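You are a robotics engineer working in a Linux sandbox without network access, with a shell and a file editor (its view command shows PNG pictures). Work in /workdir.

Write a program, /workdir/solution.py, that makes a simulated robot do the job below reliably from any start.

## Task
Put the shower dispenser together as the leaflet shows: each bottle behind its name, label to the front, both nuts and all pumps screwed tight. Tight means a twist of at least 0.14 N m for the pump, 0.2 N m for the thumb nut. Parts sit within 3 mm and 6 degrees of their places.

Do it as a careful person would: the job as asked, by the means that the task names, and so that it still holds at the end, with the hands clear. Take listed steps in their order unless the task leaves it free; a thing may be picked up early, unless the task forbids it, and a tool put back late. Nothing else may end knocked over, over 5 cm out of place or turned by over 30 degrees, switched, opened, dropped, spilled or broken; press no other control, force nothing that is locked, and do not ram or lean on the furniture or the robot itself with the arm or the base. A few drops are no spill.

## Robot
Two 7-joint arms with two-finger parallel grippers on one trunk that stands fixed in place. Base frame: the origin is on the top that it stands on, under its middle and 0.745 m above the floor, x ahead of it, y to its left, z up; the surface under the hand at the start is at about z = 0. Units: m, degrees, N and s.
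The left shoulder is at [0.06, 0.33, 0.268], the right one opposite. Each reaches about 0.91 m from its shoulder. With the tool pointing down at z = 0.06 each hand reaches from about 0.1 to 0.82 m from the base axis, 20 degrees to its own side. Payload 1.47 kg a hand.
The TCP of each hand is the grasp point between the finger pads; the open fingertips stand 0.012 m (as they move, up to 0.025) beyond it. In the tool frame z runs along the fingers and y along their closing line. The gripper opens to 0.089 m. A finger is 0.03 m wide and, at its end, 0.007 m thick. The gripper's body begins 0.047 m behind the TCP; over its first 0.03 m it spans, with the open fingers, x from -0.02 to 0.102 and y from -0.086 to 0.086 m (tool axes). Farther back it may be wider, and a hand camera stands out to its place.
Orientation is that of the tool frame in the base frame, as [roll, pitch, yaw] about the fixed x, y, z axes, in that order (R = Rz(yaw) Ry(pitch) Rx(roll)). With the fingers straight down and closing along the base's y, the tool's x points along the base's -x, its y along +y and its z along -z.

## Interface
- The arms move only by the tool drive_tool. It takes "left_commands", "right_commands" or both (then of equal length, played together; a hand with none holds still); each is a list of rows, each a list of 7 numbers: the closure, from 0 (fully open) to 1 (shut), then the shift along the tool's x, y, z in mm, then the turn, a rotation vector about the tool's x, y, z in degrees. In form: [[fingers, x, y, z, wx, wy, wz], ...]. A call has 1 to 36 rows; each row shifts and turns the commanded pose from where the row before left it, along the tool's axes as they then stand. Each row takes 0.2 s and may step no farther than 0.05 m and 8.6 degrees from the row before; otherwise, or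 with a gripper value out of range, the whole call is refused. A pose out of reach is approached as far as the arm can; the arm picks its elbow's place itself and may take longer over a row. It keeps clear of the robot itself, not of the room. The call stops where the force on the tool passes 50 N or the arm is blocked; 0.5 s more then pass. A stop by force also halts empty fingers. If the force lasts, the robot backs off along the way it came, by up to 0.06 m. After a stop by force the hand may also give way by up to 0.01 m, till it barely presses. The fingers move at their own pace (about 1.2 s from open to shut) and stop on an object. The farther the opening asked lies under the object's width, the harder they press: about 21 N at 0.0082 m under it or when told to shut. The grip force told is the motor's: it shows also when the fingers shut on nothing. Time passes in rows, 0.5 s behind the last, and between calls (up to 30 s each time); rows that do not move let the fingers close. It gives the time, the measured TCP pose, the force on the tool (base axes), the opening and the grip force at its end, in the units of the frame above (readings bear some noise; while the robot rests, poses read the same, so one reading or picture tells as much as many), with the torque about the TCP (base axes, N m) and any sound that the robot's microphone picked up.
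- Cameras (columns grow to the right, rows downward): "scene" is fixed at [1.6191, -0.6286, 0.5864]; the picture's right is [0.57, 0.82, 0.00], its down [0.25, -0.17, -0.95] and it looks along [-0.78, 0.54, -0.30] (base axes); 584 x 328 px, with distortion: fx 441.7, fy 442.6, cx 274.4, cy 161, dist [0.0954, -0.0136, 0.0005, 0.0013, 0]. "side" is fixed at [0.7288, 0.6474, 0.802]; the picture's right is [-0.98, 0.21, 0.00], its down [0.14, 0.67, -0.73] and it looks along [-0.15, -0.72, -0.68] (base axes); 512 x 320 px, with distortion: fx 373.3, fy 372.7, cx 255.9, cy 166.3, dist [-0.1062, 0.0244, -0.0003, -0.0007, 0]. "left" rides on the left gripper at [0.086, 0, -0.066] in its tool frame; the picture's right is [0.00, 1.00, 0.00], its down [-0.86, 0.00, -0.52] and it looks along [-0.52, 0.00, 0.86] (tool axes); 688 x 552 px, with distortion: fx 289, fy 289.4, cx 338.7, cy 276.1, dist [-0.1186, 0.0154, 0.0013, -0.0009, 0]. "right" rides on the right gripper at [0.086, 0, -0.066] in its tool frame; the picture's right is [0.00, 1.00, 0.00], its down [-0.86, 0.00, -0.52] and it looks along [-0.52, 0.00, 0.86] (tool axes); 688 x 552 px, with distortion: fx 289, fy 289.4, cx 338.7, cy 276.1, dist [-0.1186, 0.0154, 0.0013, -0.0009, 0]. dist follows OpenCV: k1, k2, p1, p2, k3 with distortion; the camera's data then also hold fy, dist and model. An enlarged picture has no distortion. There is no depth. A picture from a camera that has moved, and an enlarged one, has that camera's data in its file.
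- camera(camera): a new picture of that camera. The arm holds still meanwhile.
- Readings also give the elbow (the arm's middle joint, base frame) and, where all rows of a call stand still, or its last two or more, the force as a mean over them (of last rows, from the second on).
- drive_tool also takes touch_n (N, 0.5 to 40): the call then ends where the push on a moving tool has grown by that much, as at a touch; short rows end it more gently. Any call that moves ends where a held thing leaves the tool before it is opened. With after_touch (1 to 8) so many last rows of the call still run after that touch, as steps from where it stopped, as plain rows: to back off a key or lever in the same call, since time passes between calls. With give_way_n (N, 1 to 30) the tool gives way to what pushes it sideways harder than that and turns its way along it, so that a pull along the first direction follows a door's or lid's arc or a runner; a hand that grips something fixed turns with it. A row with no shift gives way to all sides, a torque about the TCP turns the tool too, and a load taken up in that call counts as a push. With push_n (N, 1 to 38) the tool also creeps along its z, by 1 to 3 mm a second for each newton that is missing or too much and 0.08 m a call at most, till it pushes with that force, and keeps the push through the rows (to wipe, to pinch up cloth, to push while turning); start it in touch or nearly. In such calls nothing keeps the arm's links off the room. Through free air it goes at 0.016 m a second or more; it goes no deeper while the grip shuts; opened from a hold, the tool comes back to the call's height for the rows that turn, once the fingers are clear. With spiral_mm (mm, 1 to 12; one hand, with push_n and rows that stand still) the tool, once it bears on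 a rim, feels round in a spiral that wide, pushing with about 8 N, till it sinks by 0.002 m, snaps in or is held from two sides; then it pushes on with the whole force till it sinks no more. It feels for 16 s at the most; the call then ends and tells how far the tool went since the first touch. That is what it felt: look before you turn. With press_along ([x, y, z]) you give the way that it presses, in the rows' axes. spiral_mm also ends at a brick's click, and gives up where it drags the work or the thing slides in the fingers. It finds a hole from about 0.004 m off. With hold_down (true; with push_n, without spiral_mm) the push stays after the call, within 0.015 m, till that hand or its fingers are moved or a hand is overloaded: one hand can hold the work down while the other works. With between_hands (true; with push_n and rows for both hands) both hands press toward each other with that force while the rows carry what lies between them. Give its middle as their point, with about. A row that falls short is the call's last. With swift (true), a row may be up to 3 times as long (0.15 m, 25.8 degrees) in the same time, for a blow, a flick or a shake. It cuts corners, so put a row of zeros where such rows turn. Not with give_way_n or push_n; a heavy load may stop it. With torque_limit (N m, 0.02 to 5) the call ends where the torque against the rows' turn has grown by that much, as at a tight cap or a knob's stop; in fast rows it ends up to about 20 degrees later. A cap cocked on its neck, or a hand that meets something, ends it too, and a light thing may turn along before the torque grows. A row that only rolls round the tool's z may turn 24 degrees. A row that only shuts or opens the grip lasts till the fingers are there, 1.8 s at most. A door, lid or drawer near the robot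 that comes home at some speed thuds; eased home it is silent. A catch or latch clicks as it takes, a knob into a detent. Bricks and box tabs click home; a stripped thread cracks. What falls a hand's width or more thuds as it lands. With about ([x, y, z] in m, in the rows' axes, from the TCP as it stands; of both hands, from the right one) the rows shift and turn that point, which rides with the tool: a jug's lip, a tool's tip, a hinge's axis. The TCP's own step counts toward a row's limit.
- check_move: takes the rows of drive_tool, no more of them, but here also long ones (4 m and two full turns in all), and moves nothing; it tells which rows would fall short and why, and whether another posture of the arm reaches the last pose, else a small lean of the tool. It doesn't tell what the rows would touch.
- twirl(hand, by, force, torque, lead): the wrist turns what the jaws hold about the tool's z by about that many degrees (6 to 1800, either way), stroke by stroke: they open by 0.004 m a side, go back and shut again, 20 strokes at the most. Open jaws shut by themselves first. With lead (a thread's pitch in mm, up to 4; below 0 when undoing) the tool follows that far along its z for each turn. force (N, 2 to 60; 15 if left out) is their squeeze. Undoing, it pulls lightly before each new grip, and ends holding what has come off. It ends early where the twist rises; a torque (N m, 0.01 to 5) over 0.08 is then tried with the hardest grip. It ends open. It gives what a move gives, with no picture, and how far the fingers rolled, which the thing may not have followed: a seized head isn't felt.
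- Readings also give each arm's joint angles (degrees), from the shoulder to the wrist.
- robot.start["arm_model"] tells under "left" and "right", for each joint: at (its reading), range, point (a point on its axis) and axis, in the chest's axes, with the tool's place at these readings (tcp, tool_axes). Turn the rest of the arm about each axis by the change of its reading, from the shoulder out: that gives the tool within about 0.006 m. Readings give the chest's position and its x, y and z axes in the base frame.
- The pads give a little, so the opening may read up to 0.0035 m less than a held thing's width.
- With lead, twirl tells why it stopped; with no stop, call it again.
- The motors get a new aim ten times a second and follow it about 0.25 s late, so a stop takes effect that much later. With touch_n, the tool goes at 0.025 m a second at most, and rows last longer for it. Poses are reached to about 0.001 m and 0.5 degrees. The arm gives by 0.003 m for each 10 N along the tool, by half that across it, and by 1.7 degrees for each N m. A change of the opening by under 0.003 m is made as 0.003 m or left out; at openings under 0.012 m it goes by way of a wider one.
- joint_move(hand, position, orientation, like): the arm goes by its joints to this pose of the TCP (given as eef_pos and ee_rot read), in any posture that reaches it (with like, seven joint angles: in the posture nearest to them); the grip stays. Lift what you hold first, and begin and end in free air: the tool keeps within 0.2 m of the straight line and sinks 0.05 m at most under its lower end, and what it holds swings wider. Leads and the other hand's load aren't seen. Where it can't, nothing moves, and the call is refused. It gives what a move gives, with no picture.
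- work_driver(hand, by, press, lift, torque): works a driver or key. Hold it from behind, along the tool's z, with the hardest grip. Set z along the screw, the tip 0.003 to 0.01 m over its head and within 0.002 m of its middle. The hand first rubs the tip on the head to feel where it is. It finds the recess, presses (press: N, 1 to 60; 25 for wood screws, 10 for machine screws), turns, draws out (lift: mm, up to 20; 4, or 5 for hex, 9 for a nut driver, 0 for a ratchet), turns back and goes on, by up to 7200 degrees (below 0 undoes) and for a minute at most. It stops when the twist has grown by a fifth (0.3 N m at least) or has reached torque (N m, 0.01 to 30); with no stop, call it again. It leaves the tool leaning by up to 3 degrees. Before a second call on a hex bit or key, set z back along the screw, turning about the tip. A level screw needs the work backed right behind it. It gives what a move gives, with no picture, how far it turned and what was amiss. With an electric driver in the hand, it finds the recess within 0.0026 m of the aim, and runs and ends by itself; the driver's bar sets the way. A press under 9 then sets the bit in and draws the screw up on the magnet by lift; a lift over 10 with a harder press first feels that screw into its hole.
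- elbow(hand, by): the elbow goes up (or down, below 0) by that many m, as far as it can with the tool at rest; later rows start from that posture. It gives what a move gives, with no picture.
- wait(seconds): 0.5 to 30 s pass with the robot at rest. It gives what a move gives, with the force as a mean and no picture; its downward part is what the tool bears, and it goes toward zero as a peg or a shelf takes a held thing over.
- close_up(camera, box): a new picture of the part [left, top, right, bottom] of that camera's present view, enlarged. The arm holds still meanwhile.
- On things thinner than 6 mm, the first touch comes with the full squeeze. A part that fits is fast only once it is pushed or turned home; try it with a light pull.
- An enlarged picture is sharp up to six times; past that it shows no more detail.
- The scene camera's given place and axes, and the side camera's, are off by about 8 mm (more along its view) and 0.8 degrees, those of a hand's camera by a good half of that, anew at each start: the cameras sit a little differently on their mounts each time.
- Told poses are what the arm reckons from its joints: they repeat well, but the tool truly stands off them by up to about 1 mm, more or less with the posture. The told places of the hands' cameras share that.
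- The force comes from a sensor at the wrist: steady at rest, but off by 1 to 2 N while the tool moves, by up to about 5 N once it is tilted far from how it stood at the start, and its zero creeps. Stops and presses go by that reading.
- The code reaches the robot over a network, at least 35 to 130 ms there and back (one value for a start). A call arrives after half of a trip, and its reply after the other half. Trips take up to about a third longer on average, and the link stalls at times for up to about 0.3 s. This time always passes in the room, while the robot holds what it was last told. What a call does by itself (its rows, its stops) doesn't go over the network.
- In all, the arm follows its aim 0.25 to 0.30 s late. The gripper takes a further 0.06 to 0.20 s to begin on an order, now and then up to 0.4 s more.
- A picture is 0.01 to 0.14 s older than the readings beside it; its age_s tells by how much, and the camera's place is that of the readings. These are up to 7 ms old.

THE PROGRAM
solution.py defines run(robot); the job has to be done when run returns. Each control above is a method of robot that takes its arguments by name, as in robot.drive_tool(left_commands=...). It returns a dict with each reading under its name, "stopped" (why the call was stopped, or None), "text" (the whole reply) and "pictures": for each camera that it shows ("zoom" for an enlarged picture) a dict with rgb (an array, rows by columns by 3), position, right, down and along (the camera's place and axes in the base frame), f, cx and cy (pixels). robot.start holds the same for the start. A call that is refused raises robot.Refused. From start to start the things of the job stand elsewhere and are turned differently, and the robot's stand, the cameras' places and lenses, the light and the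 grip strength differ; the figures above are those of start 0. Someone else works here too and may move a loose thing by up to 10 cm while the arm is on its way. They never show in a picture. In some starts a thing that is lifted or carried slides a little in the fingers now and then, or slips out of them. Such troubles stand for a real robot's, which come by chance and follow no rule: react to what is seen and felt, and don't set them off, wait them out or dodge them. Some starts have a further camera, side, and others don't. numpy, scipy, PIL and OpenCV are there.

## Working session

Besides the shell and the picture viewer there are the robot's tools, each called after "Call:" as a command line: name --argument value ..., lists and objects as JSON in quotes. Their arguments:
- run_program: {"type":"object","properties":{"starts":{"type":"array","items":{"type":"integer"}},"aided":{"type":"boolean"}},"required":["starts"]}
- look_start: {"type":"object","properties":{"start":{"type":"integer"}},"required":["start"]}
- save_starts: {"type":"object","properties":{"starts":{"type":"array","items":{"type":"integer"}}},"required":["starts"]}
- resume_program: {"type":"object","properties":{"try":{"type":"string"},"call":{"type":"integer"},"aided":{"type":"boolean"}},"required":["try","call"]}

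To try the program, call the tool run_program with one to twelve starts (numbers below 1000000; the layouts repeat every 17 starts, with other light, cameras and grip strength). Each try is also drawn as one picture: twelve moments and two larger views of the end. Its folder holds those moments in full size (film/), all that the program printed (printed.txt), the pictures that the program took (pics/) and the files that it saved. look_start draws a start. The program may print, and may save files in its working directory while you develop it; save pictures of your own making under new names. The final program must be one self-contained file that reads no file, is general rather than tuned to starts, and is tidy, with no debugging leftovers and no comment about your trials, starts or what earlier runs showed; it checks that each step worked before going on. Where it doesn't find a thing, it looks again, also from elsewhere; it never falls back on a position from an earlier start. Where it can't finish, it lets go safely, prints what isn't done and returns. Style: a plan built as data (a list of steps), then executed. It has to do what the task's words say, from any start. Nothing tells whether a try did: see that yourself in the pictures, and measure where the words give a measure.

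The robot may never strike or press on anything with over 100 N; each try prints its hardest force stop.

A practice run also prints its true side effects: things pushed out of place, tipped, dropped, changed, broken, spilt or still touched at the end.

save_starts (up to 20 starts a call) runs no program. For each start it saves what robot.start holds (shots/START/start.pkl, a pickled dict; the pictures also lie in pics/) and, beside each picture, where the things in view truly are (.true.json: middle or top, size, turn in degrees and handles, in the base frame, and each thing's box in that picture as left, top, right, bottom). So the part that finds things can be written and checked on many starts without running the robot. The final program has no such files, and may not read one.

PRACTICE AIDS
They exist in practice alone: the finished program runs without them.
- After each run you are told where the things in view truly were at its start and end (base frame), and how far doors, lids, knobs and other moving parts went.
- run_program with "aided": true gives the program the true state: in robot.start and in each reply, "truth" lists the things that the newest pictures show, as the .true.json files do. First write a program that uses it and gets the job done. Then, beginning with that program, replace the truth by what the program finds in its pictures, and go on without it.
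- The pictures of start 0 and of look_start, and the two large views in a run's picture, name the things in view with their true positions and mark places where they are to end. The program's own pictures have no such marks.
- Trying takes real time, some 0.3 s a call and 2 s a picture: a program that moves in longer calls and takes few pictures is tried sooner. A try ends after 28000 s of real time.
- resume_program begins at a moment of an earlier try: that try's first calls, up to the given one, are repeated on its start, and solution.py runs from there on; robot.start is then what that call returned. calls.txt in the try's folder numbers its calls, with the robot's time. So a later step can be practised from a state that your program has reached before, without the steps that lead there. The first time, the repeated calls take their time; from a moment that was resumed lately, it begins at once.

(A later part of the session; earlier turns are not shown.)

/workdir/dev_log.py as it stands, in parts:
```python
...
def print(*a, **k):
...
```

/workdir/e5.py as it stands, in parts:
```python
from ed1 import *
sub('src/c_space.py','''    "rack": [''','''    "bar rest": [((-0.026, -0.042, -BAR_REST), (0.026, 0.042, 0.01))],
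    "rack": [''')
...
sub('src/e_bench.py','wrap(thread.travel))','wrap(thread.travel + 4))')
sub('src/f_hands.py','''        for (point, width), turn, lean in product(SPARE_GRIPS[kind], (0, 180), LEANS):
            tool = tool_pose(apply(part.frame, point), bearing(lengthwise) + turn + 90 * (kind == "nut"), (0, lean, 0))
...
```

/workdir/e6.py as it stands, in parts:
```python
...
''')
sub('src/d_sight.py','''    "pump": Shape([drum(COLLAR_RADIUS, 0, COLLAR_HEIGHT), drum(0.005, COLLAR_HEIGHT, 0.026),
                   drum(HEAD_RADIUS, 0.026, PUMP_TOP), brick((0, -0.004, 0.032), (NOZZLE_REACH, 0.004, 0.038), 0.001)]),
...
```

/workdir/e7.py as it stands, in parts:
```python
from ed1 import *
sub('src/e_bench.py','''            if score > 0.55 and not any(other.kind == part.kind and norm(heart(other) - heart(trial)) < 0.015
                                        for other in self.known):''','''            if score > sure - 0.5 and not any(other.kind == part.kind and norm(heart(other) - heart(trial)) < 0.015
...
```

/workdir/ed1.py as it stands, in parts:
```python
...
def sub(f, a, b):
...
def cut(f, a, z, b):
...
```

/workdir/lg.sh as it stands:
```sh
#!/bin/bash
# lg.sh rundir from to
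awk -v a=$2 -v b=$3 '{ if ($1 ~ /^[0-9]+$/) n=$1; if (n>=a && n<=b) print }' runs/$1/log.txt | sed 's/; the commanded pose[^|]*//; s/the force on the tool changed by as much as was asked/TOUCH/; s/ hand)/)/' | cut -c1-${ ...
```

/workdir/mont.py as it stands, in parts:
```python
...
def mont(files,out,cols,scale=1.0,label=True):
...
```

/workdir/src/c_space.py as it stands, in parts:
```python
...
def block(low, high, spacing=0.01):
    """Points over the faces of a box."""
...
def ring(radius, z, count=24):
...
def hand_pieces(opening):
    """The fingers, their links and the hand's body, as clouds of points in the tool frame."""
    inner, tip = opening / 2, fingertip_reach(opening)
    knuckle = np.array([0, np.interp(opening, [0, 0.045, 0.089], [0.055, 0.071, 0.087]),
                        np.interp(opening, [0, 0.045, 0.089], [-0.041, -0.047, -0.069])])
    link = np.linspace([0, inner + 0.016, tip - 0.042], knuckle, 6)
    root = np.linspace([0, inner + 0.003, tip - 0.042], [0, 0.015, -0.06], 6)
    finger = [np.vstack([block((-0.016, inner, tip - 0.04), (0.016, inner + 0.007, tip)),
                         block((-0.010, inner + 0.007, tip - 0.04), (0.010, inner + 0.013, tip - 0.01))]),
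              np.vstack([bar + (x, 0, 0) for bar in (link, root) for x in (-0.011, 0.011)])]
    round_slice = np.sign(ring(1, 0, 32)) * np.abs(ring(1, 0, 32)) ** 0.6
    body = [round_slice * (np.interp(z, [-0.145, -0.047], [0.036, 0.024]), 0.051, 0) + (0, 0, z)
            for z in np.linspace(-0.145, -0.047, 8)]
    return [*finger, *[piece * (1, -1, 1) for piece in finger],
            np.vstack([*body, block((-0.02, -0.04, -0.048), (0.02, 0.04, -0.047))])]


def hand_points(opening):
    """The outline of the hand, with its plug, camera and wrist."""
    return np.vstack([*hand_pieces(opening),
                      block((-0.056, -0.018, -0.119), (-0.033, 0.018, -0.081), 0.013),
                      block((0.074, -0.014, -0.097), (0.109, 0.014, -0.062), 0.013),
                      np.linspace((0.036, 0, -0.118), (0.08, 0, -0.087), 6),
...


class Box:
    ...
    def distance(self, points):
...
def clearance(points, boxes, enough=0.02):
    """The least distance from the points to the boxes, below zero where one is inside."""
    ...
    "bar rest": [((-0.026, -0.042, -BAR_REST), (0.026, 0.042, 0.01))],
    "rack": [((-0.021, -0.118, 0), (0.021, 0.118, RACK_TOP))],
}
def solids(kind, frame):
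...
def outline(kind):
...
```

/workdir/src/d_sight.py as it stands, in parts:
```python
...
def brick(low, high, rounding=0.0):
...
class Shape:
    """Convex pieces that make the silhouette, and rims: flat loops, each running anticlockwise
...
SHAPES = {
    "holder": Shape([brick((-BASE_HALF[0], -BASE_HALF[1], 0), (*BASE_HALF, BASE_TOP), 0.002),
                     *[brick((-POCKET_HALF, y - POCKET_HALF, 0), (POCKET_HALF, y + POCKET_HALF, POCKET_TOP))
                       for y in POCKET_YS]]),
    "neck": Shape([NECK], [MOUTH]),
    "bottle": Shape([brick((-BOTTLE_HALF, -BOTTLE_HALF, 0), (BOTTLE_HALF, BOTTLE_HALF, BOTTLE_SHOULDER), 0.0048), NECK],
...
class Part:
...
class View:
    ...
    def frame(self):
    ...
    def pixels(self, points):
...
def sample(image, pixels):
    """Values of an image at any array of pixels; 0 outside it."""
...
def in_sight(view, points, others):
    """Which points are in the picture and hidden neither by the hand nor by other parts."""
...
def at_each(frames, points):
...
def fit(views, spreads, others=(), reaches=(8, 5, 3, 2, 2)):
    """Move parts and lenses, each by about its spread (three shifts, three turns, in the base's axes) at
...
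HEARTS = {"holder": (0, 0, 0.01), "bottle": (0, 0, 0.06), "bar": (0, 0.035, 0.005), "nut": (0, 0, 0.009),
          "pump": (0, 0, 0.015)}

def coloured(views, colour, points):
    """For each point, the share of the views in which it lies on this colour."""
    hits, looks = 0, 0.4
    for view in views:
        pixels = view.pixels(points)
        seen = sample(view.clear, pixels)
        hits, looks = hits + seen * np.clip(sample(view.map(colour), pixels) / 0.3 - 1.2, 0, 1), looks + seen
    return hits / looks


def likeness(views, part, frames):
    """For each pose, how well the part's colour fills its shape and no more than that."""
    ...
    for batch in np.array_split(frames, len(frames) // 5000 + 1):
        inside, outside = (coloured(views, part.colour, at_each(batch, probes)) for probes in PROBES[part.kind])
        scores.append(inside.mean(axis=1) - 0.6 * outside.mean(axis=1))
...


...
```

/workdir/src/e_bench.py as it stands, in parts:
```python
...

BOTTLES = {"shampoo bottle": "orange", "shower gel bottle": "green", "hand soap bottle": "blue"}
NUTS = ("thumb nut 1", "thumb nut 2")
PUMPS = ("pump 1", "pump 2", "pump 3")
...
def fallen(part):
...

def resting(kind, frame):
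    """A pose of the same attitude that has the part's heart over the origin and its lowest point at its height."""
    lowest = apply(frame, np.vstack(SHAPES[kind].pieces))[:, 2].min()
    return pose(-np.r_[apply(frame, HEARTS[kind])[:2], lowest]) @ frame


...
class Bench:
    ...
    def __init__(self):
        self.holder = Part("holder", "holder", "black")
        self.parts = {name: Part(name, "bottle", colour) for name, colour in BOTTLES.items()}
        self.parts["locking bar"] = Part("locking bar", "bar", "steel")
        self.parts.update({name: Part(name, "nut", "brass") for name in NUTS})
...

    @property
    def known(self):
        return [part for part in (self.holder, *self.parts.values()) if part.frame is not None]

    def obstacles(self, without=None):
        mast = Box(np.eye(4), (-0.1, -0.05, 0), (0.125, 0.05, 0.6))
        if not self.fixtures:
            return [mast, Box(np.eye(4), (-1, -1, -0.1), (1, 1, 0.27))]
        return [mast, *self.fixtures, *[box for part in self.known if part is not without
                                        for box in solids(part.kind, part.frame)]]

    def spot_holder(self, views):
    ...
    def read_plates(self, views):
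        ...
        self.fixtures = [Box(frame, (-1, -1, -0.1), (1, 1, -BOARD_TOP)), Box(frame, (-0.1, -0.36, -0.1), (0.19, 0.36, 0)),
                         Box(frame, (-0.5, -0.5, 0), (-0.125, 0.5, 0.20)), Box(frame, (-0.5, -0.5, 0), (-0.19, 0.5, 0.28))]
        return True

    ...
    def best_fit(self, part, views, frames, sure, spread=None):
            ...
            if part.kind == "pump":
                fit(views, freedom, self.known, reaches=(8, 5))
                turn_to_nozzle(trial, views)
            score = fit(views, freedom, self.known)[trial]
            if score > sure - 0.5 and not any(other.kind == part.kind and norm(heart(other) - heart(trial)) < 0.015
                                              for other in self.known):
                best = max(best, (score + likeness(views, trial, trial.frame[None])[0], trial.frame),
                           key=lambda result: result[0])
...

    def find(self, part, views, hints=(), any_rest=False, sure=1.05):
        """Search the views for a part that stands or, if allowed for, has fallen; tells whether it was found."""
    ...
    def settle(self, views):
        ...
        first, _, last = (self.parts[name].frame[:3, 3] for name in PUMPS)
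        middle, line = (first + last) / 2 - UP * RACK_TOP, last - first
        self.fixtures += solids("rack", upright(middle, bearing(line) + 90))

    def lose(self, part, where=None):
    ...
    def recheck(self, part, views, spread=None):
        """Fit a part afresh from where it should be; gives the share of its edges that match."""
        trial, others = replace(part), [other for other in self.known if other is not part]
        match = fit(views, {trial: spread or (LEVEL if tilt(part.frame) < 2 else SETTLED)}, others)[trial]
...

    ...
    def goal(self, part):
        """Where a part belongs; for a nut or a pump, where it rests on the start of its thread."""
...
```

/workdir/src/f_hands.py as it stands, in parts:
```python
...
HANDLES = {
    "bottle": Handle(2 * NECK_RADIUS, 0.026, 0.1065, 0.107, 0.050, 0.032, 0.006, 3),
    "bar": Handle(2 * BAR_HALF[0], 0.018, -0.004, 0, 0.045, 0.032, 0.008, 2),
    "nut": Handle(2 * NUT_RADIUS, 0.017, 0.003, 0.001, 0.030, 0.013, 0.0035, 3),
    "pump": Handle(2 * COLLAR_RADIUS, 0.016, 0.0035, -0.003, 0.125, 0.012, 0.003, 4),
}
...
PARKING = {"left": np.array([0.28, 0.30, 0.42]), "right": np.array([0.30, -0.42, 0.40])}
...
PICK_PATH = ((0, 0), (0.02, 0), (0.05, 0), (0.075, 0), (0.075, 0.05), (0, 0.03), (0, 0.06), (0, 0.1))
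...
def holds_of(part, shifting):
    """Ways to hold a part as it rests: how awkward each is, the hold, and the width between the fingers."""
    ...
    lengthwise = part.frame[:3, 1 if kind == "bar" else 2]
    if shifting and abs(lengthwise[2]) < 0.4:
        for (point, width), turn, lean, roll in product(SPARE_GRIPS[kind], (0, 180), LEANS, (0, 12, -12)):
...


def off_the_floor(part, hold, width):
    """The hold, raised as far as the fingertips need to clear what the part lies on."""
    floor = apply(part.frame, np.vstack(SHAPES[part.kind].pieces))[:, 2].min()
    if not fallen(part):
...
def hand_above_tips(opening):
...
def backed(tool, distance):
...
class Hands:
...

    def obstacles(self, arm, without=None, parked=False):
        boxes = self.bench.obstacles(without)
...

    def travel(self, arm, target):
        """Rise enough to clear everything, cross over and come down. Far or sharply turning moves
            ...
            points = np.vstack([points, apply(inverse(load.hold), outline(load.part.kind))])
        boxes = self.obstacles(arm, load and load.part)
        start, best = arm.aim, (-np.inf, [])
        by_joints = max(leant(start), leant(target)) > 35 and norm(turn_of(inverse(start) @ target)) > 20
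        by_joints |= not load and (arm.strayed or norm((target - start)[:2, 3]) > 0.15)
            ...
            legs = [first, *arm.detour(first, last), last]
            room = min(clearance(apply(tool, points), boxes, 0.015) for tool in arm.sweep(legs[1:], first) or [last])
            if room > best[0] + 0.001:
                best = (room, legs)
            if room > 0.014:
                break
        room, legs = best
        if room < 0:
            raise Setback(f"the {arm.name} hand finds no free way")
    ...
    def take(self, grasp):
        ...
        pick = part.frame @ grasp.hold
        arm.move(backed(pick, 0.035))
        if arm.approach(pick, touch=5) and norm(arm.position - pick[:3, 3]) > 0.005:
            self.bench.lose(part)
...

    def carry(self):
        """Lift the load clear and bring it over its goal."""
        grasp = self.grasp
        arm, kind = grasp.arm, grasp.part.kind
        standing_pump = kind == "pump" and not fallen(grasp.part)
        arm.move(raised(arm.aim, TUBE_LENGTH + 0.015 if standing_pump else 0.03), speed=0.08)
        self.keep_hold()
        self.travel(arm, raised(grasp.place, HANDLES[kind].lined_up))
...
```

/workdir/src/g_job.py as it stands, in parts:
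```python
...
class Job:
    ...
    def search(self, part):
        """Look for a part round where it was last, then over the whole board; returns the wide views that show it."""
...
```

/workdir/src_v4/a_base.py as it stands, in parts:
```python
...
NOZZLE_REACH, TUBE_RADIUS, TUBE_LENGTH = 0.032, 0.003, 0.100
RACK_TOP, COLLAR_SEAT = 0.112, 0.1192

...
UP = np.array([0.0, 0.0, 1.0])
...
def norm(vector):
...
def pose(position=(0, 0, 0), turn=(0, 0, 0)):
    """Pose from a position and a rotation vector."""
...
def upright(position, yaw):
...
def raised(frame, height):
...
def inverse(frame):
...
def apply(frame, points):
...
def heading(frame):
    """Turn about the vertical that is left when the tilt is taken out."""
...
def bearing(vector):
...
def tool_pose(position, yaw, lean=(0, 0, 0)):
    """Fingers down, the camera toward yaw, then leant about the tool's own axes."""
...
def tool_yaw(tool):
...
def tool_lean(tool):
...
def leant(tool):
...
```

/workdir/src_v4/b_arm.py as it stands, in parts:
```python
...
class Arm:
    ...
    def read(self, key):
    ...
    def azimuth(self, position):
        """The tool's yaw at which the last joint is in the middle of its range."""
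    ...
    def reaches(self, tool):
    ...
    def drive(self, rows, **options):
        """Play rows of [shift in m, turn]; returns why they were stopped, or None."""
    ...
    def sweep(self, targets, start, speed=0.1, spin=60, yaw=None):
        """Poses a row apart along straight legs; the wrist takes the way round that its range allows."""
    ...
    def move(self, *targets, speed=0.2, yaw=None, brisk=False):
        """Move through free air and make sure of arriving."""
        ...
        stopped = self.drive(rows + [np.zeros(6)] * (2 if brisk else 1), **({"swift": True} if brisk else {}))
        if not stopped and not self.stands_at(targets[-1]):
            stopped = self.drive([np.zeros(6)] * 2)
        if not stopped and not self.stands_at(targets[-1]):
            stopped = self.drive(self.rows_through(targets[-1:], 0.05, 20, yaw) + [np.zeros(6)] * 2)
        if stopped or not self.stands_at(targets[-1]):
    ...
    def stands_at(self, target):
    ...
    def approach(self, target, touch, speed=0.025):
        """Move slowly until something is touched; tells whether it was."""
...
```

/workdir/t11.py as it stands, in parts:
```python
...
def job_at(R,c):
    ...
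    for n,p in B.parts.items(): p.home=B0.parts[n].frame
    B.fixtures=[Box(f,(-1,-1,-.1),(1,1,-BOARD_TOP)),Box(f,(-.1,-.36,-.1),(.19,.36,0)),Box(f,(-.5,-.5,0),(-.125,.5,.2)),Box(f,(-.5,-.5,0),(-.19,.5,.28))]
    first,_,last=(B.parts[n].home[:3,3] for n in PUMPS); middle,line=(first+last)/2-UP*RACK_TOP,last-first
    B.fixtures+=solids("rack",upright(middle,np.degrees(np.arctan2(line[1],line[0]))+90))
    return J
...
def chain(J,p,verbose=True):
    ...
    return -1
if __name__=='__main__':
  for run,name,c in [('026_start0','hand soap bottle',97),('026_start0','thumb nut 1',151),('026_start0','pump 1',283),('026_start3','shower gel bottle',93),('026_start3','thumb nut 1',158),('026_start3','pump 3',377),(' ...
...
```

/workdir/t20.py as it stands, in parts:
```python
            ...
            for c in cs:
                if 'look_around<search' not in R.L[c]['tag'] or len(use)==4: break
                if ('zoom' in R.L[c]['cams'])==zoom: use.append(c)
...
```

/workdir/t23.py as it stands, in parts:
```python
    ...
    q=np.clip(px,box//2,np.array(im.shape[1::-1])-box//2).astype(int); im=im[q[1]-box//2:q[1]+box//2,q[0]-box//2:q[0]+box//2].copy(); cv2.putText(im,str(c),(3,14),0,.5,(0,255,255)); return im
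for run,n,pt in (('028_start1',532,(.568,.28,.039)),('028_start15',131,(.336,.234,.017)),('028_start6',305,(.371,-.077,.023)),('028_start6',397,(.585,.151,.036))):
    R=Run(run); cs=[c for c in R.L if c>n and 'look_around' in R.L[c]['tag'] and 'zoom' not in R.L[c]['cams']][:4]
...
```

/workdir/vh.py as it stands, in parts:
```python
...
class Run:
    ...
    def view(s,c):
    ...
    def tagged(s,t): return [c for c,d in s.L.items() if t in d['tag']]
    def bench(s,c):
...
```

View /workdir/v/a.png

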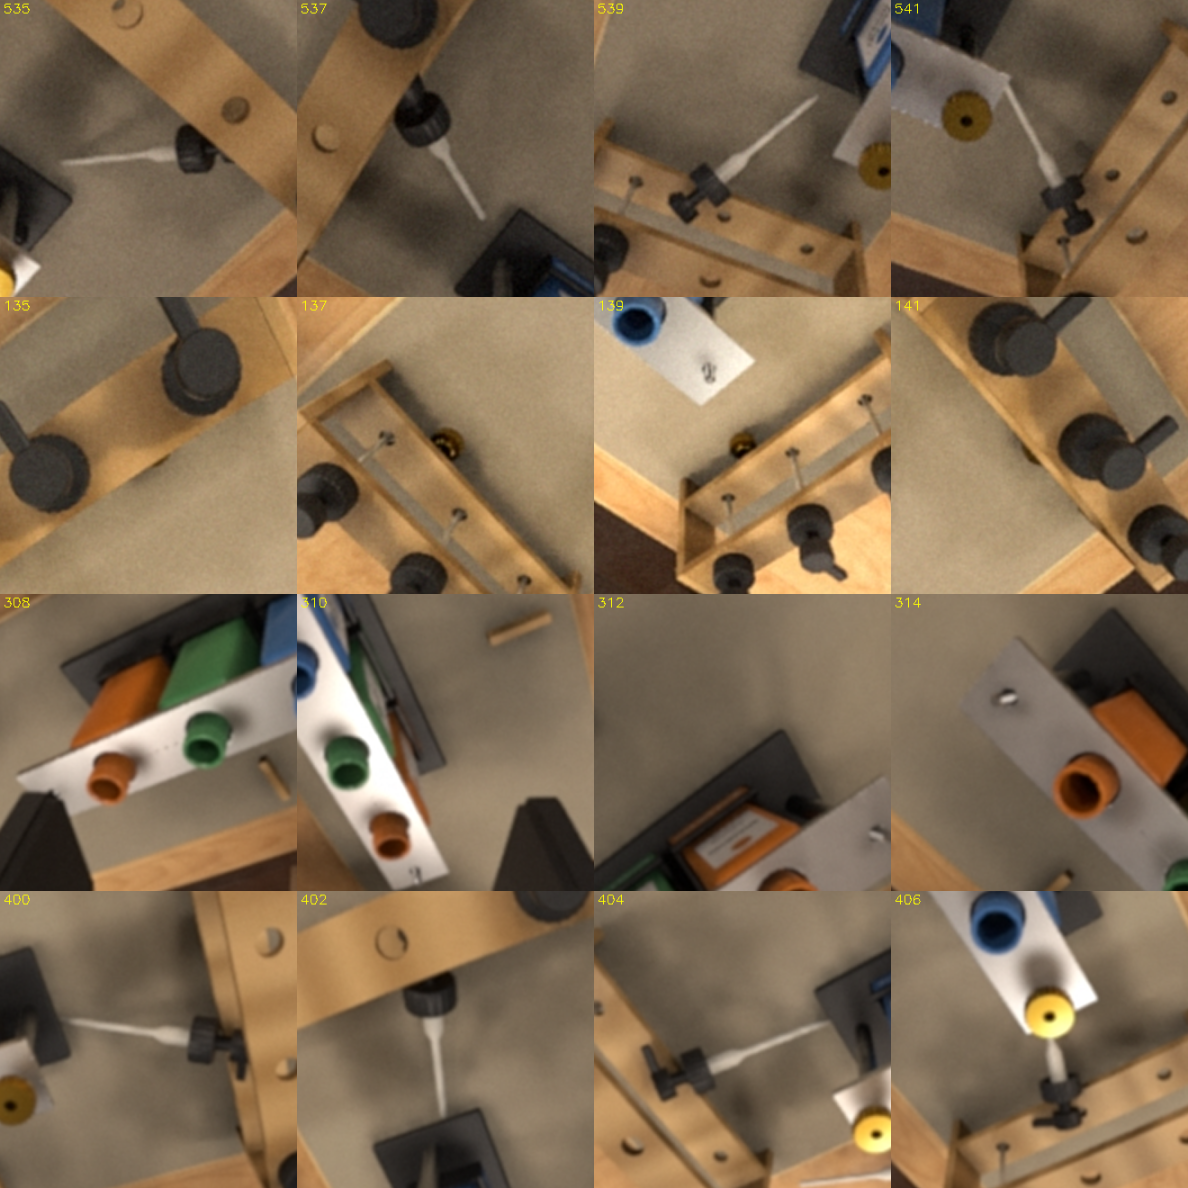

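```bash
cd /workdir && awk '{ if ($1 ~ /^[0-9]+$/) n=$1; if ($2=="follow_holder") print n, $0 }' runs/028_start13/log.txt | cut -c1-110 | awk -F'[][]' '{split($2,a,","); if (a[1]^2+a[2]^2>1) print}'; grep -n "leant\|stops so far" runs/028_start{1,13,15,6,10}/log.txt | head -3 | cut -c1-250; python3 - <<'E'
import re
for run in ('028_start13','028_start1','028_start15','028_start10'):
    for l in open(f'/workdir/runs/{run}/log.txt'):
        m=re.search(r' F \[(.*?)\]',l)
        if m and sum(float(x)**2 for x in m.group(1).split(','))>64: print(run,l[:170].rstrip())
E
cat > t24.py <<'E'
from t11 import *
from mont import mont
R=Run('027_start34'); c0=R.tagged('take')[0]; B=R.bench(c0)
fr=sorted((B.parts[n].frame for n in PUMPS),key=lambda f:(inverse(B.holder.frame)@f)[0,3])
first,last=fr[0][:3,3],fr[2][:3,3]; rack=upright((first+last)/2-UP*RACK_TOP,bearing(last-first)+90)
boxes=[((-.021,-.112,.106),(.021,.112,.112)),((-.021,-.112,.036),(.021,.112,.042)),((-.021,-.112,0),(.021,-.106,.112)),((-.021,.106,0),(.021,.112,.112))]
ims=[]
for c in R.tagged('look_around<find_parts')[:4]+R.tagged('inspect')[:4]:
    v=R.view(c); S=3; im=cv2.resize(v.raw[:,:,::-1],None,fx=S,fy=S,interpolation=cv2.INTER_CUBIC)
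    for lo,hi in boxes:
        P=np.array(list(product(*zip(lo,hi))))
        for i,j in product(range(8),range(8)):
            if i<j and (P[i]!=P[j]).sum()==1:
                for q in (v.pixels(apply(rack,np.linspace(P[i],P[j],int(norm(P[i]-P[j])/.006)+2)))+.5)*S-.5: cv2.circle(im,(int(q[0]),int(q[1])),1,(255,0,0),-1)
    px=v.pixels(apply(rack,[(0,0,.06)]))[0]*S
    if px[0]>0:
        q=np.clip(px,380,np.array(im.shape[1::-1])-380).astype(int); ims.append(im[q[1]-380:q[1]+380,q[0]-380:q[0]+380])
mont(ims[:6],'v/a.png',3,0.62)
E
python3 t24.py
```

```text
311   # follow_holder holder None {'holder': 0.97} [0.9, -0.9, -0.0, -0.0, -0.0, -0.0]
481   # follow_holder holder None {'holder': 0.96} [-2.5, 2.2, 0.0, 0.0, -0.0, 0.6]
490   # follow_holder holder None {'holder': 0.96} [-0.2, 4.4, -0.0, 0.0, 0.0, 0.3]
```

View /workdir/v/a.png

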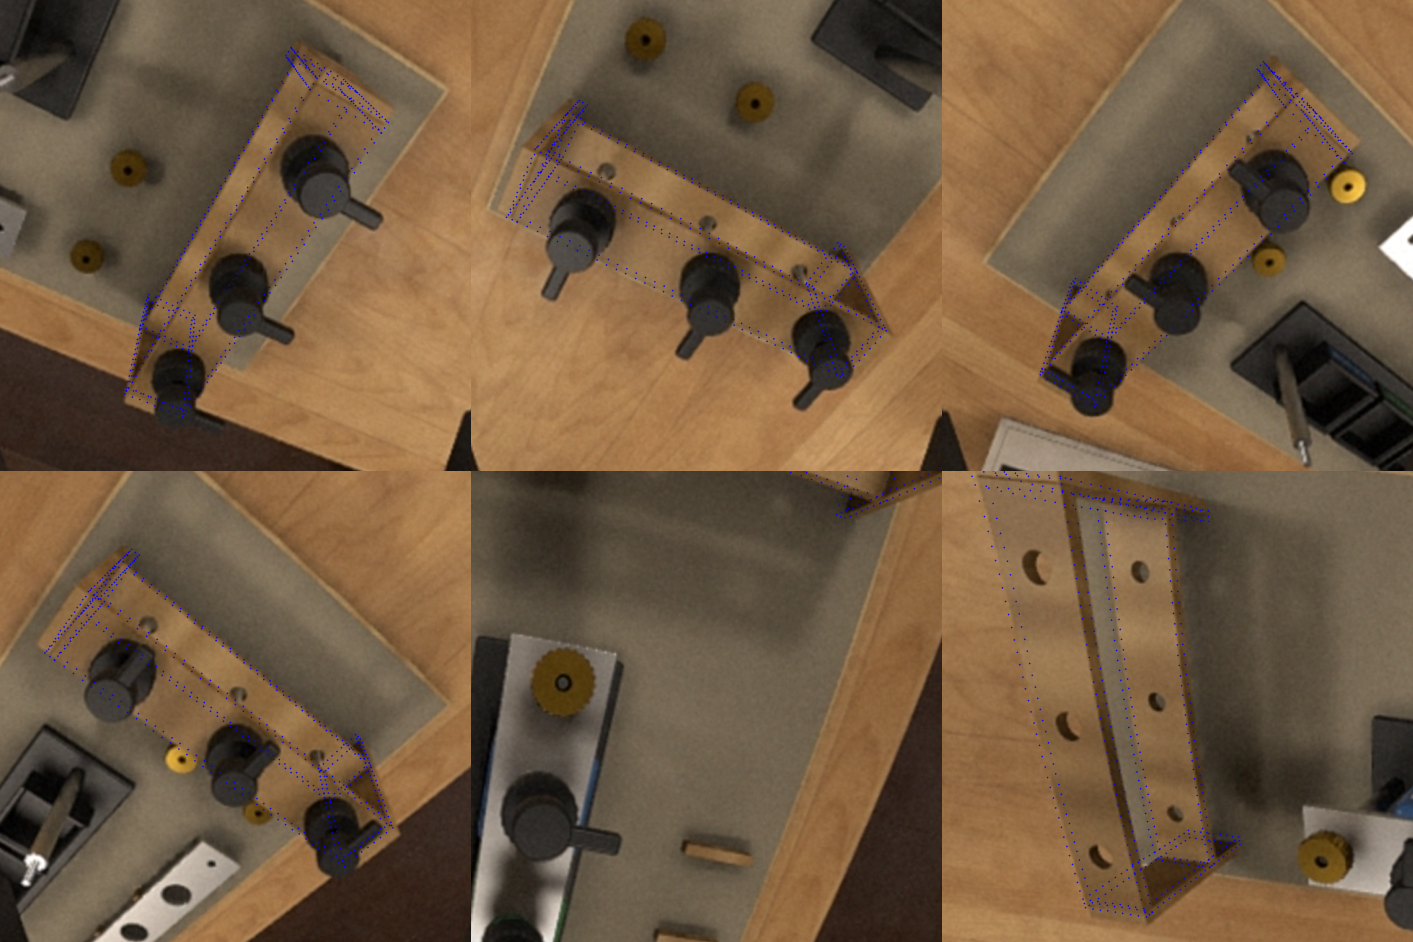

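```bash
cd /workdir && ./lg.sh 028_start13 436 449 190 | grep -v "close_up"; echo ...; ./lg.sh 028_start13 472 490 190 | grep -v close_up
```

```text
436 666 l drive 12  [0.6418, 0.1291, 0.3601] [180.0, 28.9, -108.7] F [0.0, 1.1, 0.0] M [-0.19, 0.0, -0.02] op 0.0329 26.6 j [32, -4, -26, -83] 
437 667 l joint 0  [0.5131, 0.0534, 0.3601] [179.9, 0.1, -84.3] F [0.4, 0.3, -0.1] M [-0.05, 0.06, 0.0] op 0.0329 26.6 j [30, 2, 0, -52] 
438 669 l joint 0  [0.5137, 0.0532, 0.3597] [179.7, -60.0, -83.8] F [0.6, -1.2, -0.5] M [0.08, 0.03, -0.08] op 0.0329 26.6 j [57, -41, 63, -101] 
439 670 l elbow 0 {'by': 0.2} [0.5136, 0.0533, 0.3599] [179.8, -59.9, -83.9] F [0.5, -1.4, -0.7] M [0.06, 0.02, -0.06] op 0.0329 26.9 j [56, -41, 62, -101] left hand out of reach, approached
440 672 l drive 5  [0.5138, 0.0539, 0.2939] [-179.4, -59.8, -84.7] F [0.6, -1.5, -0.7] M [0.06, 0.05, -0.08] op 0.0329 27.3 j [56, -42, 70, -112] 
441 camera left look_at_load<set_aside
  # in_fingers pump 3 None {'pump 3': 0.13} [-0.5, -0.3, -0.2, -0.2, -0.1, -0.0]
442 673 l drive 2  [0.5138, 0.0534, 0.283] [-179.6, -59.4, -84.5] F [0.3, -1.7, -0.8] M [0.06, 0.01, -0.04] op 0.0329 26.8 j [56, -42, 71, -114] 
443 675 l drive 6 {'touch_n': 2.0} [0.5134, 0.0535, 0.2612] [-179.5, -59.4, -84.6] F [0.6, -1.5, -0.8] M [0.05, 0.04, -0.08] op 0.0329 26.5 j [55, -42, 74, -117] 
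444 677 l drive 7  [0.514, 0.0537, 0.2092] [-179.5, -59.4, -84.6] F [0.5, -1.4, -0.9] M [0.03, 0.03, -0.06] op 0.0329 26.7 j [53, -41, 82, -126] 
445 678 l drive 4  [0.5135, 0.0537, 0.1807] [179.6, -59.9, -84.4] F [0.3, -1.3, -1.3] M [-0.04, 0.0, -0.04] op 0.0329 26.7 j [51, -40, 86, -130] 
446 681 l drive 7 {'touch_n': 3.0} [0.514, 0.0527, 0.1692] [179.4, -59.8, -84.1] F [0.1, -1.6, 0.0] M [0.05, 0.02, -0.03] op 0.0329 26.9 j [53, -42, 88, -132] stopped in row 7 (left): TOUCH
447 682 l drive 1  [0.5139, 0.0528, 0.1692] [-179.6, -59.8, -85.0] F [0.4, -1.4, -0.3] M [0.08, 0.01, -0.05] op 0.044 0.2 j [53, -42, 88, -132] 
448 683 l drive 4  [0.5087, 0.1048, 0.1988] [-179.6, -59.8, -84.9] F [0.4, -1.7, -1.0] M [0.0, 0.01, -0.05] op 0.044 0.1 j [50, -46, 78, -130] 
449 685 l drive 6 {'swift': 1.0} [0.509, 0.1045, 0.3206] [-179.7, -59.5, -84.7] F [0.5, -1.5, -0.9] M [0.03, 0.02, -0.07] op 0.0888 0.1 j [50, -42, 62, -109] 
...
472 715 l drive 2 {'swift': 1.0} [0.4174, 0.0184, 0.3213] [-179.8, -0.1, -176.0] F [-0.3, 0.2, 0.1] M [-0.04, -0.05, 0.01] op 0.0481 0.0 j [13, 27, 1, -136] 
473 719 l joint 0  [0.515, 0.0401, 0.32] [-179.8, 0.1, -15.8] F [0.1, 0.3, 0.2] M [-0.06, 0.01, 0.01] op 0.0481 0.1 j [31, 2, -1, 17] 
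474 720 l drive 4  [0.5152, 0.0414, 0.2504] [179.8, 0.0, -15.8] F [-0.1, 0.2, 0.2] M [-0.05, -0.02, 0.01] op 0.0481 0.1 j [30, 2, 0, 17] 
475 camera left take<fit_part
  # recheck pump 3 0.89 {'pump 3': 0.89} [1.3, -0.4, -0.0, -0.0, 0.0, -0.6]
476 722 l drive 4  [0.5163, 0.0398, 0.2097] [179.8, 0.0, -15.8] F [0.0, -0.1, 0.6] M [0.0, -0.01, 0.01] op 0.0481 0.1 j [30, 2, 0, 17] 
477 724 l drive 9 {'touch_n': 5.0} [0.5161, 0.0393, 0.1743] [179.8, 0.0, -16.3] F [0.3, 0.1, 0.2] M [-0.03, 0.03, 0.01] op 0.0481 0.0 j [34, -1, 1, 16] 
478 726 l drive 1  [0.5161, 0.0395, 0.1748] [179.8, 0.0, -16.3] F [-0.3, 0.1, 0.6] M [-0.01, -0.01, 0.01] op 0.0329 26.8 j [34, -1, 1, 16] 
479 728 l drive 10  [0.5161, 0.0397, 0.2896] [179.8, 0.1, -16.3] F [-0.1, 0.4, -0.4] M [-0.06, -0.04, 0.01] op 0.0329 27.2 j [33, -1, 0, 16] 
480 730 l drive 6  [0.5148, 0.0396, 0.3002] [179.7, -0.1, -2.2] F [0.3, 0.3, 0.2] M [-0.05, 0.04, 0.02] op 0.0329 26.9 j [34, -2, 0, 30] 
481 camera left look_at_load<seat
  # in_fingers pump 3 None {'pump 3': 0.23} [-1.0, -0.2, -1.9, 0.5, 0.3, -0.1]
  # follow_holder holder None {'holder': 0.96} [-2.5, 2.2, 0.0, 0.0, -0.0, 0.6]
482 731 l drive 2  [0.5124, 0.0429, 0.2907] [179.2, -0.2, -1.0] F [0.2, 0.0, -0.2] M [-0.02, 0.01, 0.0] op 0.0329 27.1 j [34, -2, 1, 31] 
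483 733 l drive 6 {'touch_n': 2.0} [0.5122, 0.0424, 0.2684] [179.4, -0.7, -1.5] F [0.3, -0.1, 0.0] M [0.01, 0.04, 0.01] op 0.0329 26.8 j [34, -2, 0, 31] 
484 735 l drive 7  [0.5128, 0.0426, 0.216] [179.4, -0.7, -1.5] F [0.0, 0.5, -0.1] M [-0.08, 0.0, 0.01] op 0.0329 26.8 j [34, -1, 0, 30] 
485 camera left look_at_load<seat
  # in_fingers pump 3 None {'pump 3': 0.13} [-0.1, -0.4, 1.2, -0.2, 0.1, -0.1]
  # follow_neck hand soap bottle None {'hand soap bottle': 0.72} [0.7, 3.4, -0.0, -0.0, 0.0, 0.0]
486 737 l drive 4  [0.5137, 0.0461, 0.1876] [179.4, -0.6, -1.0] F [0.1, 0.1, 0.1] M [-0.01, 0.0, 0.01] op 0.0329 26.5 j [33, -2, 1, 31] 
487 739 l drive 7 {'touch_n': 3.0} [0.5135, 0.0459, 0.1753] [179.4, -0.5, -1.0] F [-0.1, 0.4, 0.9] M [-0.06, 0.04, 0.01] op 0.0329 26.8 j [33, -1, 1, 30] stopped in row 7 (left): TOUCH
488 740 l drive 1  [0.5135, 0.0459, 0.1752] [179.4, -0.5, -1.0] F [0.1, 0.4, 0.2] M [-0.06, 0.01, 0.01] op 0.0437 0.0 j [33, -1, 1, 30] 
489 742 l drive 4  [0.5135, 0.0467, 0.2359] [179.4, -0.5, -1.0] F [-0.1, -0.1, -0.1] M [0.0, -0.02, 0.0] op 0.0437 0.0 j [33, -1, 0, 31] 
490 camera left check<fit_part
  # follow_holder holder None {'holder': 0.96} [-0.2, 4.4, -0.0, 0.0, 0.0, 0.3]
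  # recheck pump 3 0.9 {'pump 3': 0.9} [-0.6, 1.7, -0.7, 0.0, 0.0, 0.7]
  # STEP clear the hands
```

```bash
cd /workdir && cp -r src src_v5 && cat > e8.py <<'E'
from ed1 import *
# denser hand
sub('src/c_space.py','for bar in (link, root) for x in (-0.011, 0.011)])]','for bar in (link, root) for x in np.linspace(-0.011, 0.011, 5)])]')
sub('src/c_space.py','knuckle, 6)','knuckle, 9)')
sub('src/c_space.py','[0, 0.015, -0.06], 6)','[0, 0.015, -0.06], 9)')
sub('src/c_space.py','block((-0.02, -0.04, -0.048), (0.02, 0.04, -0.047))])]','block((-0.02, -0.04, -0.048), (0.02, 0.04, -0.047), 0.006)])]')
sub('src/c_space.py','block((0.074, -0.014, -0.097), (0.109, 0.014, -0.062), 0.013)','block((0.074, -0.014, -0.097), (0.109, 0.014, -0.062), 0.007)')
sub('src/c_space.py','((-0.021, -0.118, 0), (0.021, 0.118, RACK_TOP))','((-0.021, RACK_ENDS[0], 0), (0.021, RACK_ENDS[1], RACK_TOP))')
sub('src/a_base.py','RACK_TOP, COLLAR_SEAT = 0.112, 0.1192','RACK_ENDS, RACK_SHELF, RACK_TOP = (-0.114, 0.124), 0.036, 0.112\nCOLLAR_SEAT = 0.1192')
# never push on
sub('src/b_arm.py','''        if not stopped and not self.stands_at(targets[-1]):
            stopped = self.drive([np.zeros(6)] * 2)
        if not stopped and not self.stands_at(targets[-1]):
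''','''        if not stopped and not self.stands_at(targets[-1]):
            stopped = self.drive([np.zeros(6)] * 2) or norm(self.read("contact_force")) > 8 and "it met something"
        if not stopped and not self.stands_at(targets[-1]):
''')
sub('src/f_hands.py','''        arm.move(backed(pick, 0.035))
        if arm.approach(pick, touch=5) and norm(arm.position - pick[:3, 3]) > 0.005:''','''        arm.move(backed(pick, 0.07))
        if arm.approach(pick, touch=5) and norm(arm.position - pick[:3, 3]) > 0.005:''')
# robot boxes are soft in travel
sub('src/e_bench.py','''        mast = Box(np.eye(4), (-0.1, -0.05, 0), (0.125, 0.05, 0.6))
        if not self.fixtures:
            return [mast, Box(np.eye(4), (-1, -1, -0.1), (1, 1, 0.27))]
        return [mast, *self.fixtures, *[box for part in self.known if part is not without
                                        for box in solids(part.kind, part.frame)]]
''','''        if not self.fixtures:
            return [Box(np.eye(4), (-1, -1, -0.1), (1, 1, 0.27))]
        return self.fixtures + [box for part in self.scene if part is not without for box in solids(part.kind, part.frame)]
''')
cut('src/f_hands.py','    def obstacles(self, arm','    def travel(','''    def own_body(self, arm, parked=False):
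        """Rough boxes round the trunk and the other hand."""
        other = next(other for other in self.arms if other is not arm)
        tool = tool_pose(PARKING[other.name], other.azimuth(PARKING[other.name])) if parked else other.tool
        return [Box(np.eye(4), (-0.1, -0.05, 0), (0.125, 0.05, 0.6)), Box(tool, (-0.07, -0.1, -0.5), (0.12, 0.1, 0.03))]

    def obstacles(self, arm, without=None, parked=False):
        return self.bench.obstacles(without) + self.own_body(arm, parked)

''')
sub('src/f_hands.py','''        boxes = self.obstacles(arm, load and load.part)
        start, best = arm.aim, (-np.inf, [])
''','''        things, body = self.bench.obstacles(load and load.part), self.own_body(arm)
        start, best = arm.aim, (-np.inf, 0, [])
''')
sub('src/f_hands.py','''            room = min(clearance(apply(tool, points), boxes, 0.015) for tool in arm.sweep(legs[1:], first) or [last])
            if room > best[0] + 0.001:
                best = (room, legs)
            if room > 0.014:
                break
        room, legs = best
''','''            passing = [apply(tool, points) for tool in arm.sweep(legs[1:], first) or [last]]
            room, elbow_room = (min(clearance(cloud, boxes, 0.015) for cloud in passing) for boxes in (things, body))
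            # The arm keeps clear of the robot by itself, so that counts for less.
            if room + elbow_room / 10 > best[0] + 0.001:
                best = (room + elbow_room / 10, room, legs)
            if min(room, elbow_room) > 0.014:
                break
        _, room, legs = best
''')
# rack hides things
sub('src/d_sight.py','''    "neck": Shape(''','''    "rack": Shape([*[brick((-0.021, RACK_ENDS[0], z - 0.006), (0.021, RACK_ENDS[1], z)) for z in (RACK_SHELF, RACK_TOP)],
                   *[brick((-0.021, y, 0), (0.021, y - 0.006 * np.sign(y), RACK_TOP)) for y in RACK_ENDS]]),
    "neck": Shape(''')
sub('src/d_sight.py','''def coloured(views, colour, points):
    """For each point, the share of the views in which it lies on this colour."""
    hits, looks = 0, 0.4
    for view in views:
        pixels = view.pixels(points)
        seen = sample(view.clear, pixels)
''','''def coloured(views, colour, points, others=()):
    """For each point, the share of the views in which it lies on this colour."""
    hits, looks = 0, 0.4
    for view in views:
        pixels = view.pixels(points)
        seen = in_sight(view, points, others) if others else sample(view.clear, pixels)
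''')
sub('src/d_sight.py','def likeness(views, part, frames):','def likeness(views, part, frames, others=()):')
sub('src/d_sight.py','at_each(batch, probes)) for probes','at_each(batch, probes), others) for probes')
sub('src/e_bench.py','''        self.parts = {name: Part(name, "bottle"''','''        self.rack = Part("rack", "rack", "wood")
        self.parts = {name: Part(name, "bottle"''')
sub('src/e_bench.py','''    def obstacles(self, without''','''    @property
    def scene(self):
        return self.known + [self.rack] * (self.rack.frame is not None)

    def obstacles(self, without''')
sub('src/e_bench.py','fit(views, freedom, self.known, reaches=(8, 5))','fit(views, freedom, self.scene, reaches=(8, 5))')
sub('src/e_bench.py','score = fit(views, freedom, self.known)[trial]','score = fit(views, freedom, self.scene)[trial]')
sub('src/e_bench.py','likeness(views, trial, trial.frame[None])[0], trial.frame),','likeness(views, trial, trial.frame[None], self.scene)[0], trial.frame),')
sub('src/e_bench.py','trial, others = replace(part), [other for other in self.known if other is not part]','trial, others = replace(part), [other for other in self.scene if other is not part]')
sub('src/e_bench.py','''        middle, line = (first + last) / 2 - UP * RACK_TOP, last - first
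        self.fixtures += solids("rack", upright(middle, bearing(line) + 90))
''','''        self.rack.frame = upright((first + last) / 2 - UP * RACK_TOP, bearing(last - first) + 90)
''')
sub('src/e_bench.py','''Box(frame, (-0.5, -0.5, 0), (-0.125, 0.5, 0.20)), Box(frame, (-0.5, -0.5, 0), (-0.19, 0.5, 0.28))]''','''Box(frame, (-0.5, -0.27, 0), (-0.125, 0.4, 0.20)), Box(frame, (-0.5, -0.27, 0), (-0.19, 0.4, 0.28))]''')
# the tube counts as a pump's underside
sub('src/e_bench.py','''def resting(kind, frame):
    """A pose of the same attitude that has the part's heart over the origin and its lowest point at its height."""
    lowest = apply(frame, np.vstack(SHAPES[kind].pieces))[:, 2].min()
    return pose(-np.r_[apply(frame, HEARTS[kind])[:2], lowest]) @ frame
''','''def underside(kind, frame):
    """The height of a part's lowest point."""
    tube_end = [ring(TUBE_RADIUS, -TUBE_LENGTH)] * (kind == "pump")
    return apply(frame, np.vstack(SHAPES[kind].pieces + tube_end))[:, 2].min()


def resting(kind, frame):
    """A pose of the same attitude that has the part's heart over the origin and its lowest point at its height."""
    return pose(-np.r_[apply(frame, HEARTS[kind])[:2], underside(kind, frame)]) @ frame
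''')
sub('src/f_hands.py','floor = apply(part.frame, np.vstack(SHAPES[part.kind].pieces))[:, 2].min()','floor = max(underside(part.kind, part.frame), 0)')
sub('src/f_hands.py','abs(lengthwise[2]) < 0.4:','abs(lengthwise[2]) < (0.65 if kind == "pump" else 0.4):')
sub('src/f_hands.py','''    def carry(self):
        """Lift the load clear and bring it over its goal."""
        grasp = self.grasp
        arm, kind = grasp.arm, grasp.part.kind
        standing_pump = kind == "pump" and not fallen(grasp.part)
        arm.move(raised(arm.aim, TUBE_LENGTH + 0.015 if standing_pump else 0.03), speed=0.08)
''','''    def draw_out(self):
        """Draw a fallen part sideways from under whatever would be in the way of lifting it."""
        grasp, arm = self.grasp, self.grasp.arm
        boxes, hand = self.bench.obstacles(grasp.part), apply(arm.aim, hand_above_tips(grasp.width))
        load = apply(grasp.part.frame, outline(grasp.part.kind))
        swept = np.vstack([hand, *[load + UP * height for height in np.arange(0.03, 0.15, 0.02)]])
        for shift in np.vstack([np.zeros(3), *[ring(radius, 0.004, 12) for radius in (0.01, 0.02, 0.03, 0.04)]]):
            if clearance(swept + shift, boxes) > 0:
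                arm.approach(pose(shift) @ arm.aim, touch=5)
                return

    def carry(self):
        """Lift the load clear and bring it over its goal."""
        grasp = self.grasp
        arm, kind = grasp.arm, grasp.part.kind
        standing_pump = kind == "pump" and not fallen(grasp.part)
        if fallen(grasp.part):
            self.draw_out()
        arm.move(raised(arm.aim, TUBE_LENGTH + 0.015 if standing_pump else 0.03), speed=0.08)
''')
sub('t11.py','''Box(f,(-.5,-.5,0),(-.125,.5,.2)),Box(f,(-.5,-.5,0),(-.19,.5,.28))]''','''Box(f,(-.5,-.27,0),(-.125,.4,.2)),Box(f,(-.5,-.27,0),(-.19,.4,.28))]''')
sub('t11.py','''B.fixtures+=solids("rack",upright(middle,np.degrees(np.arctan2(line[1],line[0]))+90))''','''B.rack.frame=upright(middle,bearing(line)+90)''')
E
python3 e8.py && ./build.sh && cat > t25.py <<'E'
from t11 import *
import sys
def groups(R,a,b):
    out=[];cur=[]
    for c in R.L:
        if a<c<=b and 'look_around<search' in R.L[c]['tag']: cur.append(c)
    return cur
for run,name,a,b in [('028_start1','pump 2',532,541),('028_start1','pump 2',541,553),('028_start15','thumb nut 2',131,141),('028_start15','thumb nut 2',141,149),('028_start6','pump 1',305,314),('028_start6','pump 2',397,406),('028_start6','pump 3',490,500),('028_start3','shower gel bottle',95,104),('028_start8','locking bar',96,106)]:
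    R=Run(run); cs=groups(R,a,b); z=[c for c in cs if 'zoom' in R.L[c]['cams']]; cs=(z or cs)[-4:]
    J=job_at(R,cs[0]); p=J.bench.parts[name]; hints=[p.frame] if z else []
    ok=J.bench.find(p,[R.view(c) for c in cs],hints,any_rest=True,sure=.95 if z else 1.05)
    print(run,name,cs,ok,ok and ((inverse(J.bench.holder.frame)@p.frame)[:3,3]*1000,(inverse(J.bench.holder.frame)@p.frame)[:3,2]*10),flush=True)
    if ok: chain(J,p)
E
timeout 560 python3 t25.py
```

```text
1789 solution.py
028_start1 pump 2 [535, 537, 539, 541] True (array([ 66.1, 229. ,  51.7]), array([4.6, 7.3, 5. ]))
    NONE None 0 s
028_start1 pump 2 [544, 547, 550, 553] True (array([ 66.2, 228.4,  52.8]), array([4.5, 7.4, 4.9]))
    NONE None 0 s
028_start15 thumb nut 2 [135, 137, 139, 141] True (array([ 88.2, 256.5,  16.3]), array([ -0.,   0., -10.]))
    NONE None 0 s
028_start15 thumb nut 2 [143, 145, 147, 149] True (array([ 88.5, 256.9,  15.8]), array([ -0.,   0., -10.]))
    NONE None 0 s
028_start6 pump 1 [308, 310, 312, 314] True (array([-145.8,  153. ,    8.9]), array([-3.6, -9.3, -0.1]))
    NONE None 0 s
028_start6 pump 2 [400, 402, 404, 406] True (array([-145.9,  152.9,    8.5]), array([-3.7, -9.3,  0. ]))
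    NONE None 0 s
028_start6 pump 3 [493, 495, 497, 500] True (array([-145.8,  153.1,    8.5]), array([-3.7, -9.3, -0. ]))
    NONE None 0 s
028_start3 shower gel bottle [98, 100, 102, 104] False False
028_start8 locking bar [100, 102, 104, 106] True (array([65.7,  5. ,  0.7]), array([ 0., -0., 10.]))
    NONE None 0 s
```

```bash
cd /workdir && cat > t26.py <<'E'
from t11 import *
def picks(J,p,n=8):
    B=J.bench; out=[]
    for (awk,hold,w),arm in product(holds_of(p,True),J.hands.arms):
        pick=p.frame@off_the_floor(p,hold,w); pts=hand_above_tips(w+HANDLES[p.kind].play)
        if leant(pick)>66 or not(arm.reaches(pick) and arm.reaches(raised(pick,.15))): continue
        boxes=J.hands.obstacles(arm,p,True); worst=(9,)
        for b,u in PICK_PATH:
            P=apply(raised(backed(pick,b),u),pts)
            for bx in boxes:
                if clearance(P,[bx])<min(worst[0],.02):
                    d=bx.distance(P); worst=(d.min(),(b,u),(pts[d.argmin()]*1000).round().tolist(),(apply(inverse(B.holder.frame),(bx.low+bx.high)/2)*1000).round().tolist())
        out.append((round(worst[0]*1000,1),arm.name[0],round(w*1000),(hold[:3,3]*1000).round().tolist(),'yaw',round(tool_yaw(pick)-heading(B.holder.frame)),tool_lean(pick).round().tolist(),*worst[1:]))
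    for o in sorted(out,key=lambda o:-o[0])[:n]: print(o)
if __name__=='__main__':
    R=Run('028_start1'); cs=[544,547,550,553]; J=job_at(R,544); p=J.bench.parts['pump 2']; J.bench.find(p,[R.view(c) for c in cs],[p.frame],True,.95); picks(J,p,12)
    print(); R=Run('028_start6'); J=job_at(R,317); p=J.bench.parts['pump 1']; picks(J,p,4)
E
python3 t26.py
```

```text
(np.float64(-0.5), 'l', 6, [-17.0, 0.0, -19.0], 'yaw', 59, [-0.0, 10.0, 0.0], (0, 0), [102.0, 14.0, -62.0], [122.0, 269.0, 141.0])
(np.float64(-1.0), 'l', 6, [-16.0, 4.0, -19.0], 'yaw', 59, [-12.0, 10.0, 0.0], (0, 0), [11.0, -63.0, -44.0], [42.0, 269.0, 57.0])
(np.float64(-2.4), 'l', 6, [-17.0, -3.0, -22.0], 'yaw', 59, [12.0, 20.0, 0.0], (0, 0), [109.0, 7.0, -62.0], [122.0, 269.0, 141.0])
(np.float64(-2.7), 'l', 6, [-14.0, 0.0, -39.0], 'yaw', -121, [0.0, 10.0, 0.0], (0, 0), [81.0, -7.0, -62.0], [-0.0, -0.0, 121.0])
(np.float64(-3.5), 'l', 6, [-13.0, -4.0, -39.0], 'yaw', -121, [-12.0, 10.0, -0.0], (0, 0), [95.0, 14.0, -76.0], [1.0, 122.0, 137.0])
(np.float64(-3.6), 'l', 6, [-15.0, 4.0, -61.0], 'yaw', -121, [12.0, -0.0, 0.0], (0, 0), [102.0, -14.0, -62.0], [1.0, 70.0, 65.0])
(np.float64(-3.7), 'l', 32, [-15.0, -5.0, 12.0], 'yaw', 64, [18.0, 30.0, 0.0], (0, 0), [16.0, -31.0, 2.0], [42.0, 269.0, 57.0])
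(np.float64(-4.1), 'l', 6, [-13.0, -4.0, -14.0], 'yaw', -121, [-12.0, 10.0, -0.0], (0, 0), [-56.0, -6.0, -81.0], [122.0, 269.0, 121.0])
(np.float64(-4.1), 'l', 6, [-17.0, -4.0, -44.0], 'yaw', 59, [12.0, 10.0, 0.0], (0, 0), [109.0, 7.0, -62.0], [122.0, 269.0, 121.0])
(np.float64(-4.2), 'l', 6, [-15.0, -4.0, -16.0], 'yaw', -121, [-12.0, -0.0, 0.0], (0, 0), [102.0, 14.0, -76.0], [1.0, 122.0, 137.0])
(np.float64(-4.3), 'l', 6, [-16.0, 4.0, -44.0], 'yaw', -121, [12.0, -10.0, 0.0], (0, 0), [109.0, -14.0, -62.0], [1.0, 70.0, 65.0])
(np.float64(-4.4), 'r', 6, [-18.0, -3.0, -25.0], 'yaw', 59, [12.0, 30.0, -0.0], (0, 0.03), [-56.0, -18.0, -94.0], [1.0, 122.0, 137.0])

(np.float64(-32.2), 'l', 6, [-7.0, 14.0, -79.0], 'yaw', -111, [-12.0, 30.0, -0.0], (0, 0), [11.0, 63.0, -44.0], [-312.0, 65.0, 100.0])
(np.float64(-32.2), 'l', 6, [-7.0, 14.0, -79.0], 'yaw', 69, [12.0, -30.0, 0.0], (0, 0), [-11.0, -63.0, -44.0], [-312.0, 65.0, 100.0])
(np.float64(-36.2), 'l', 6, [-8.0, 15.0, -76.0], 'yaw', -111, [-12.0, 20.0, -0.0], (0, 0), [11.0, 63.0, -44.0], [-312.0, 65.0, 100.0])
(np.float64(-36.2), 'l', 6, [-8.0, 15.0, -76.0], 'yaw', 69, [12.0, -20.0, 0.0], (0, 0), [-11.0, -63.0, -44.0], [-312.0, 65.0, 100.0])
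```

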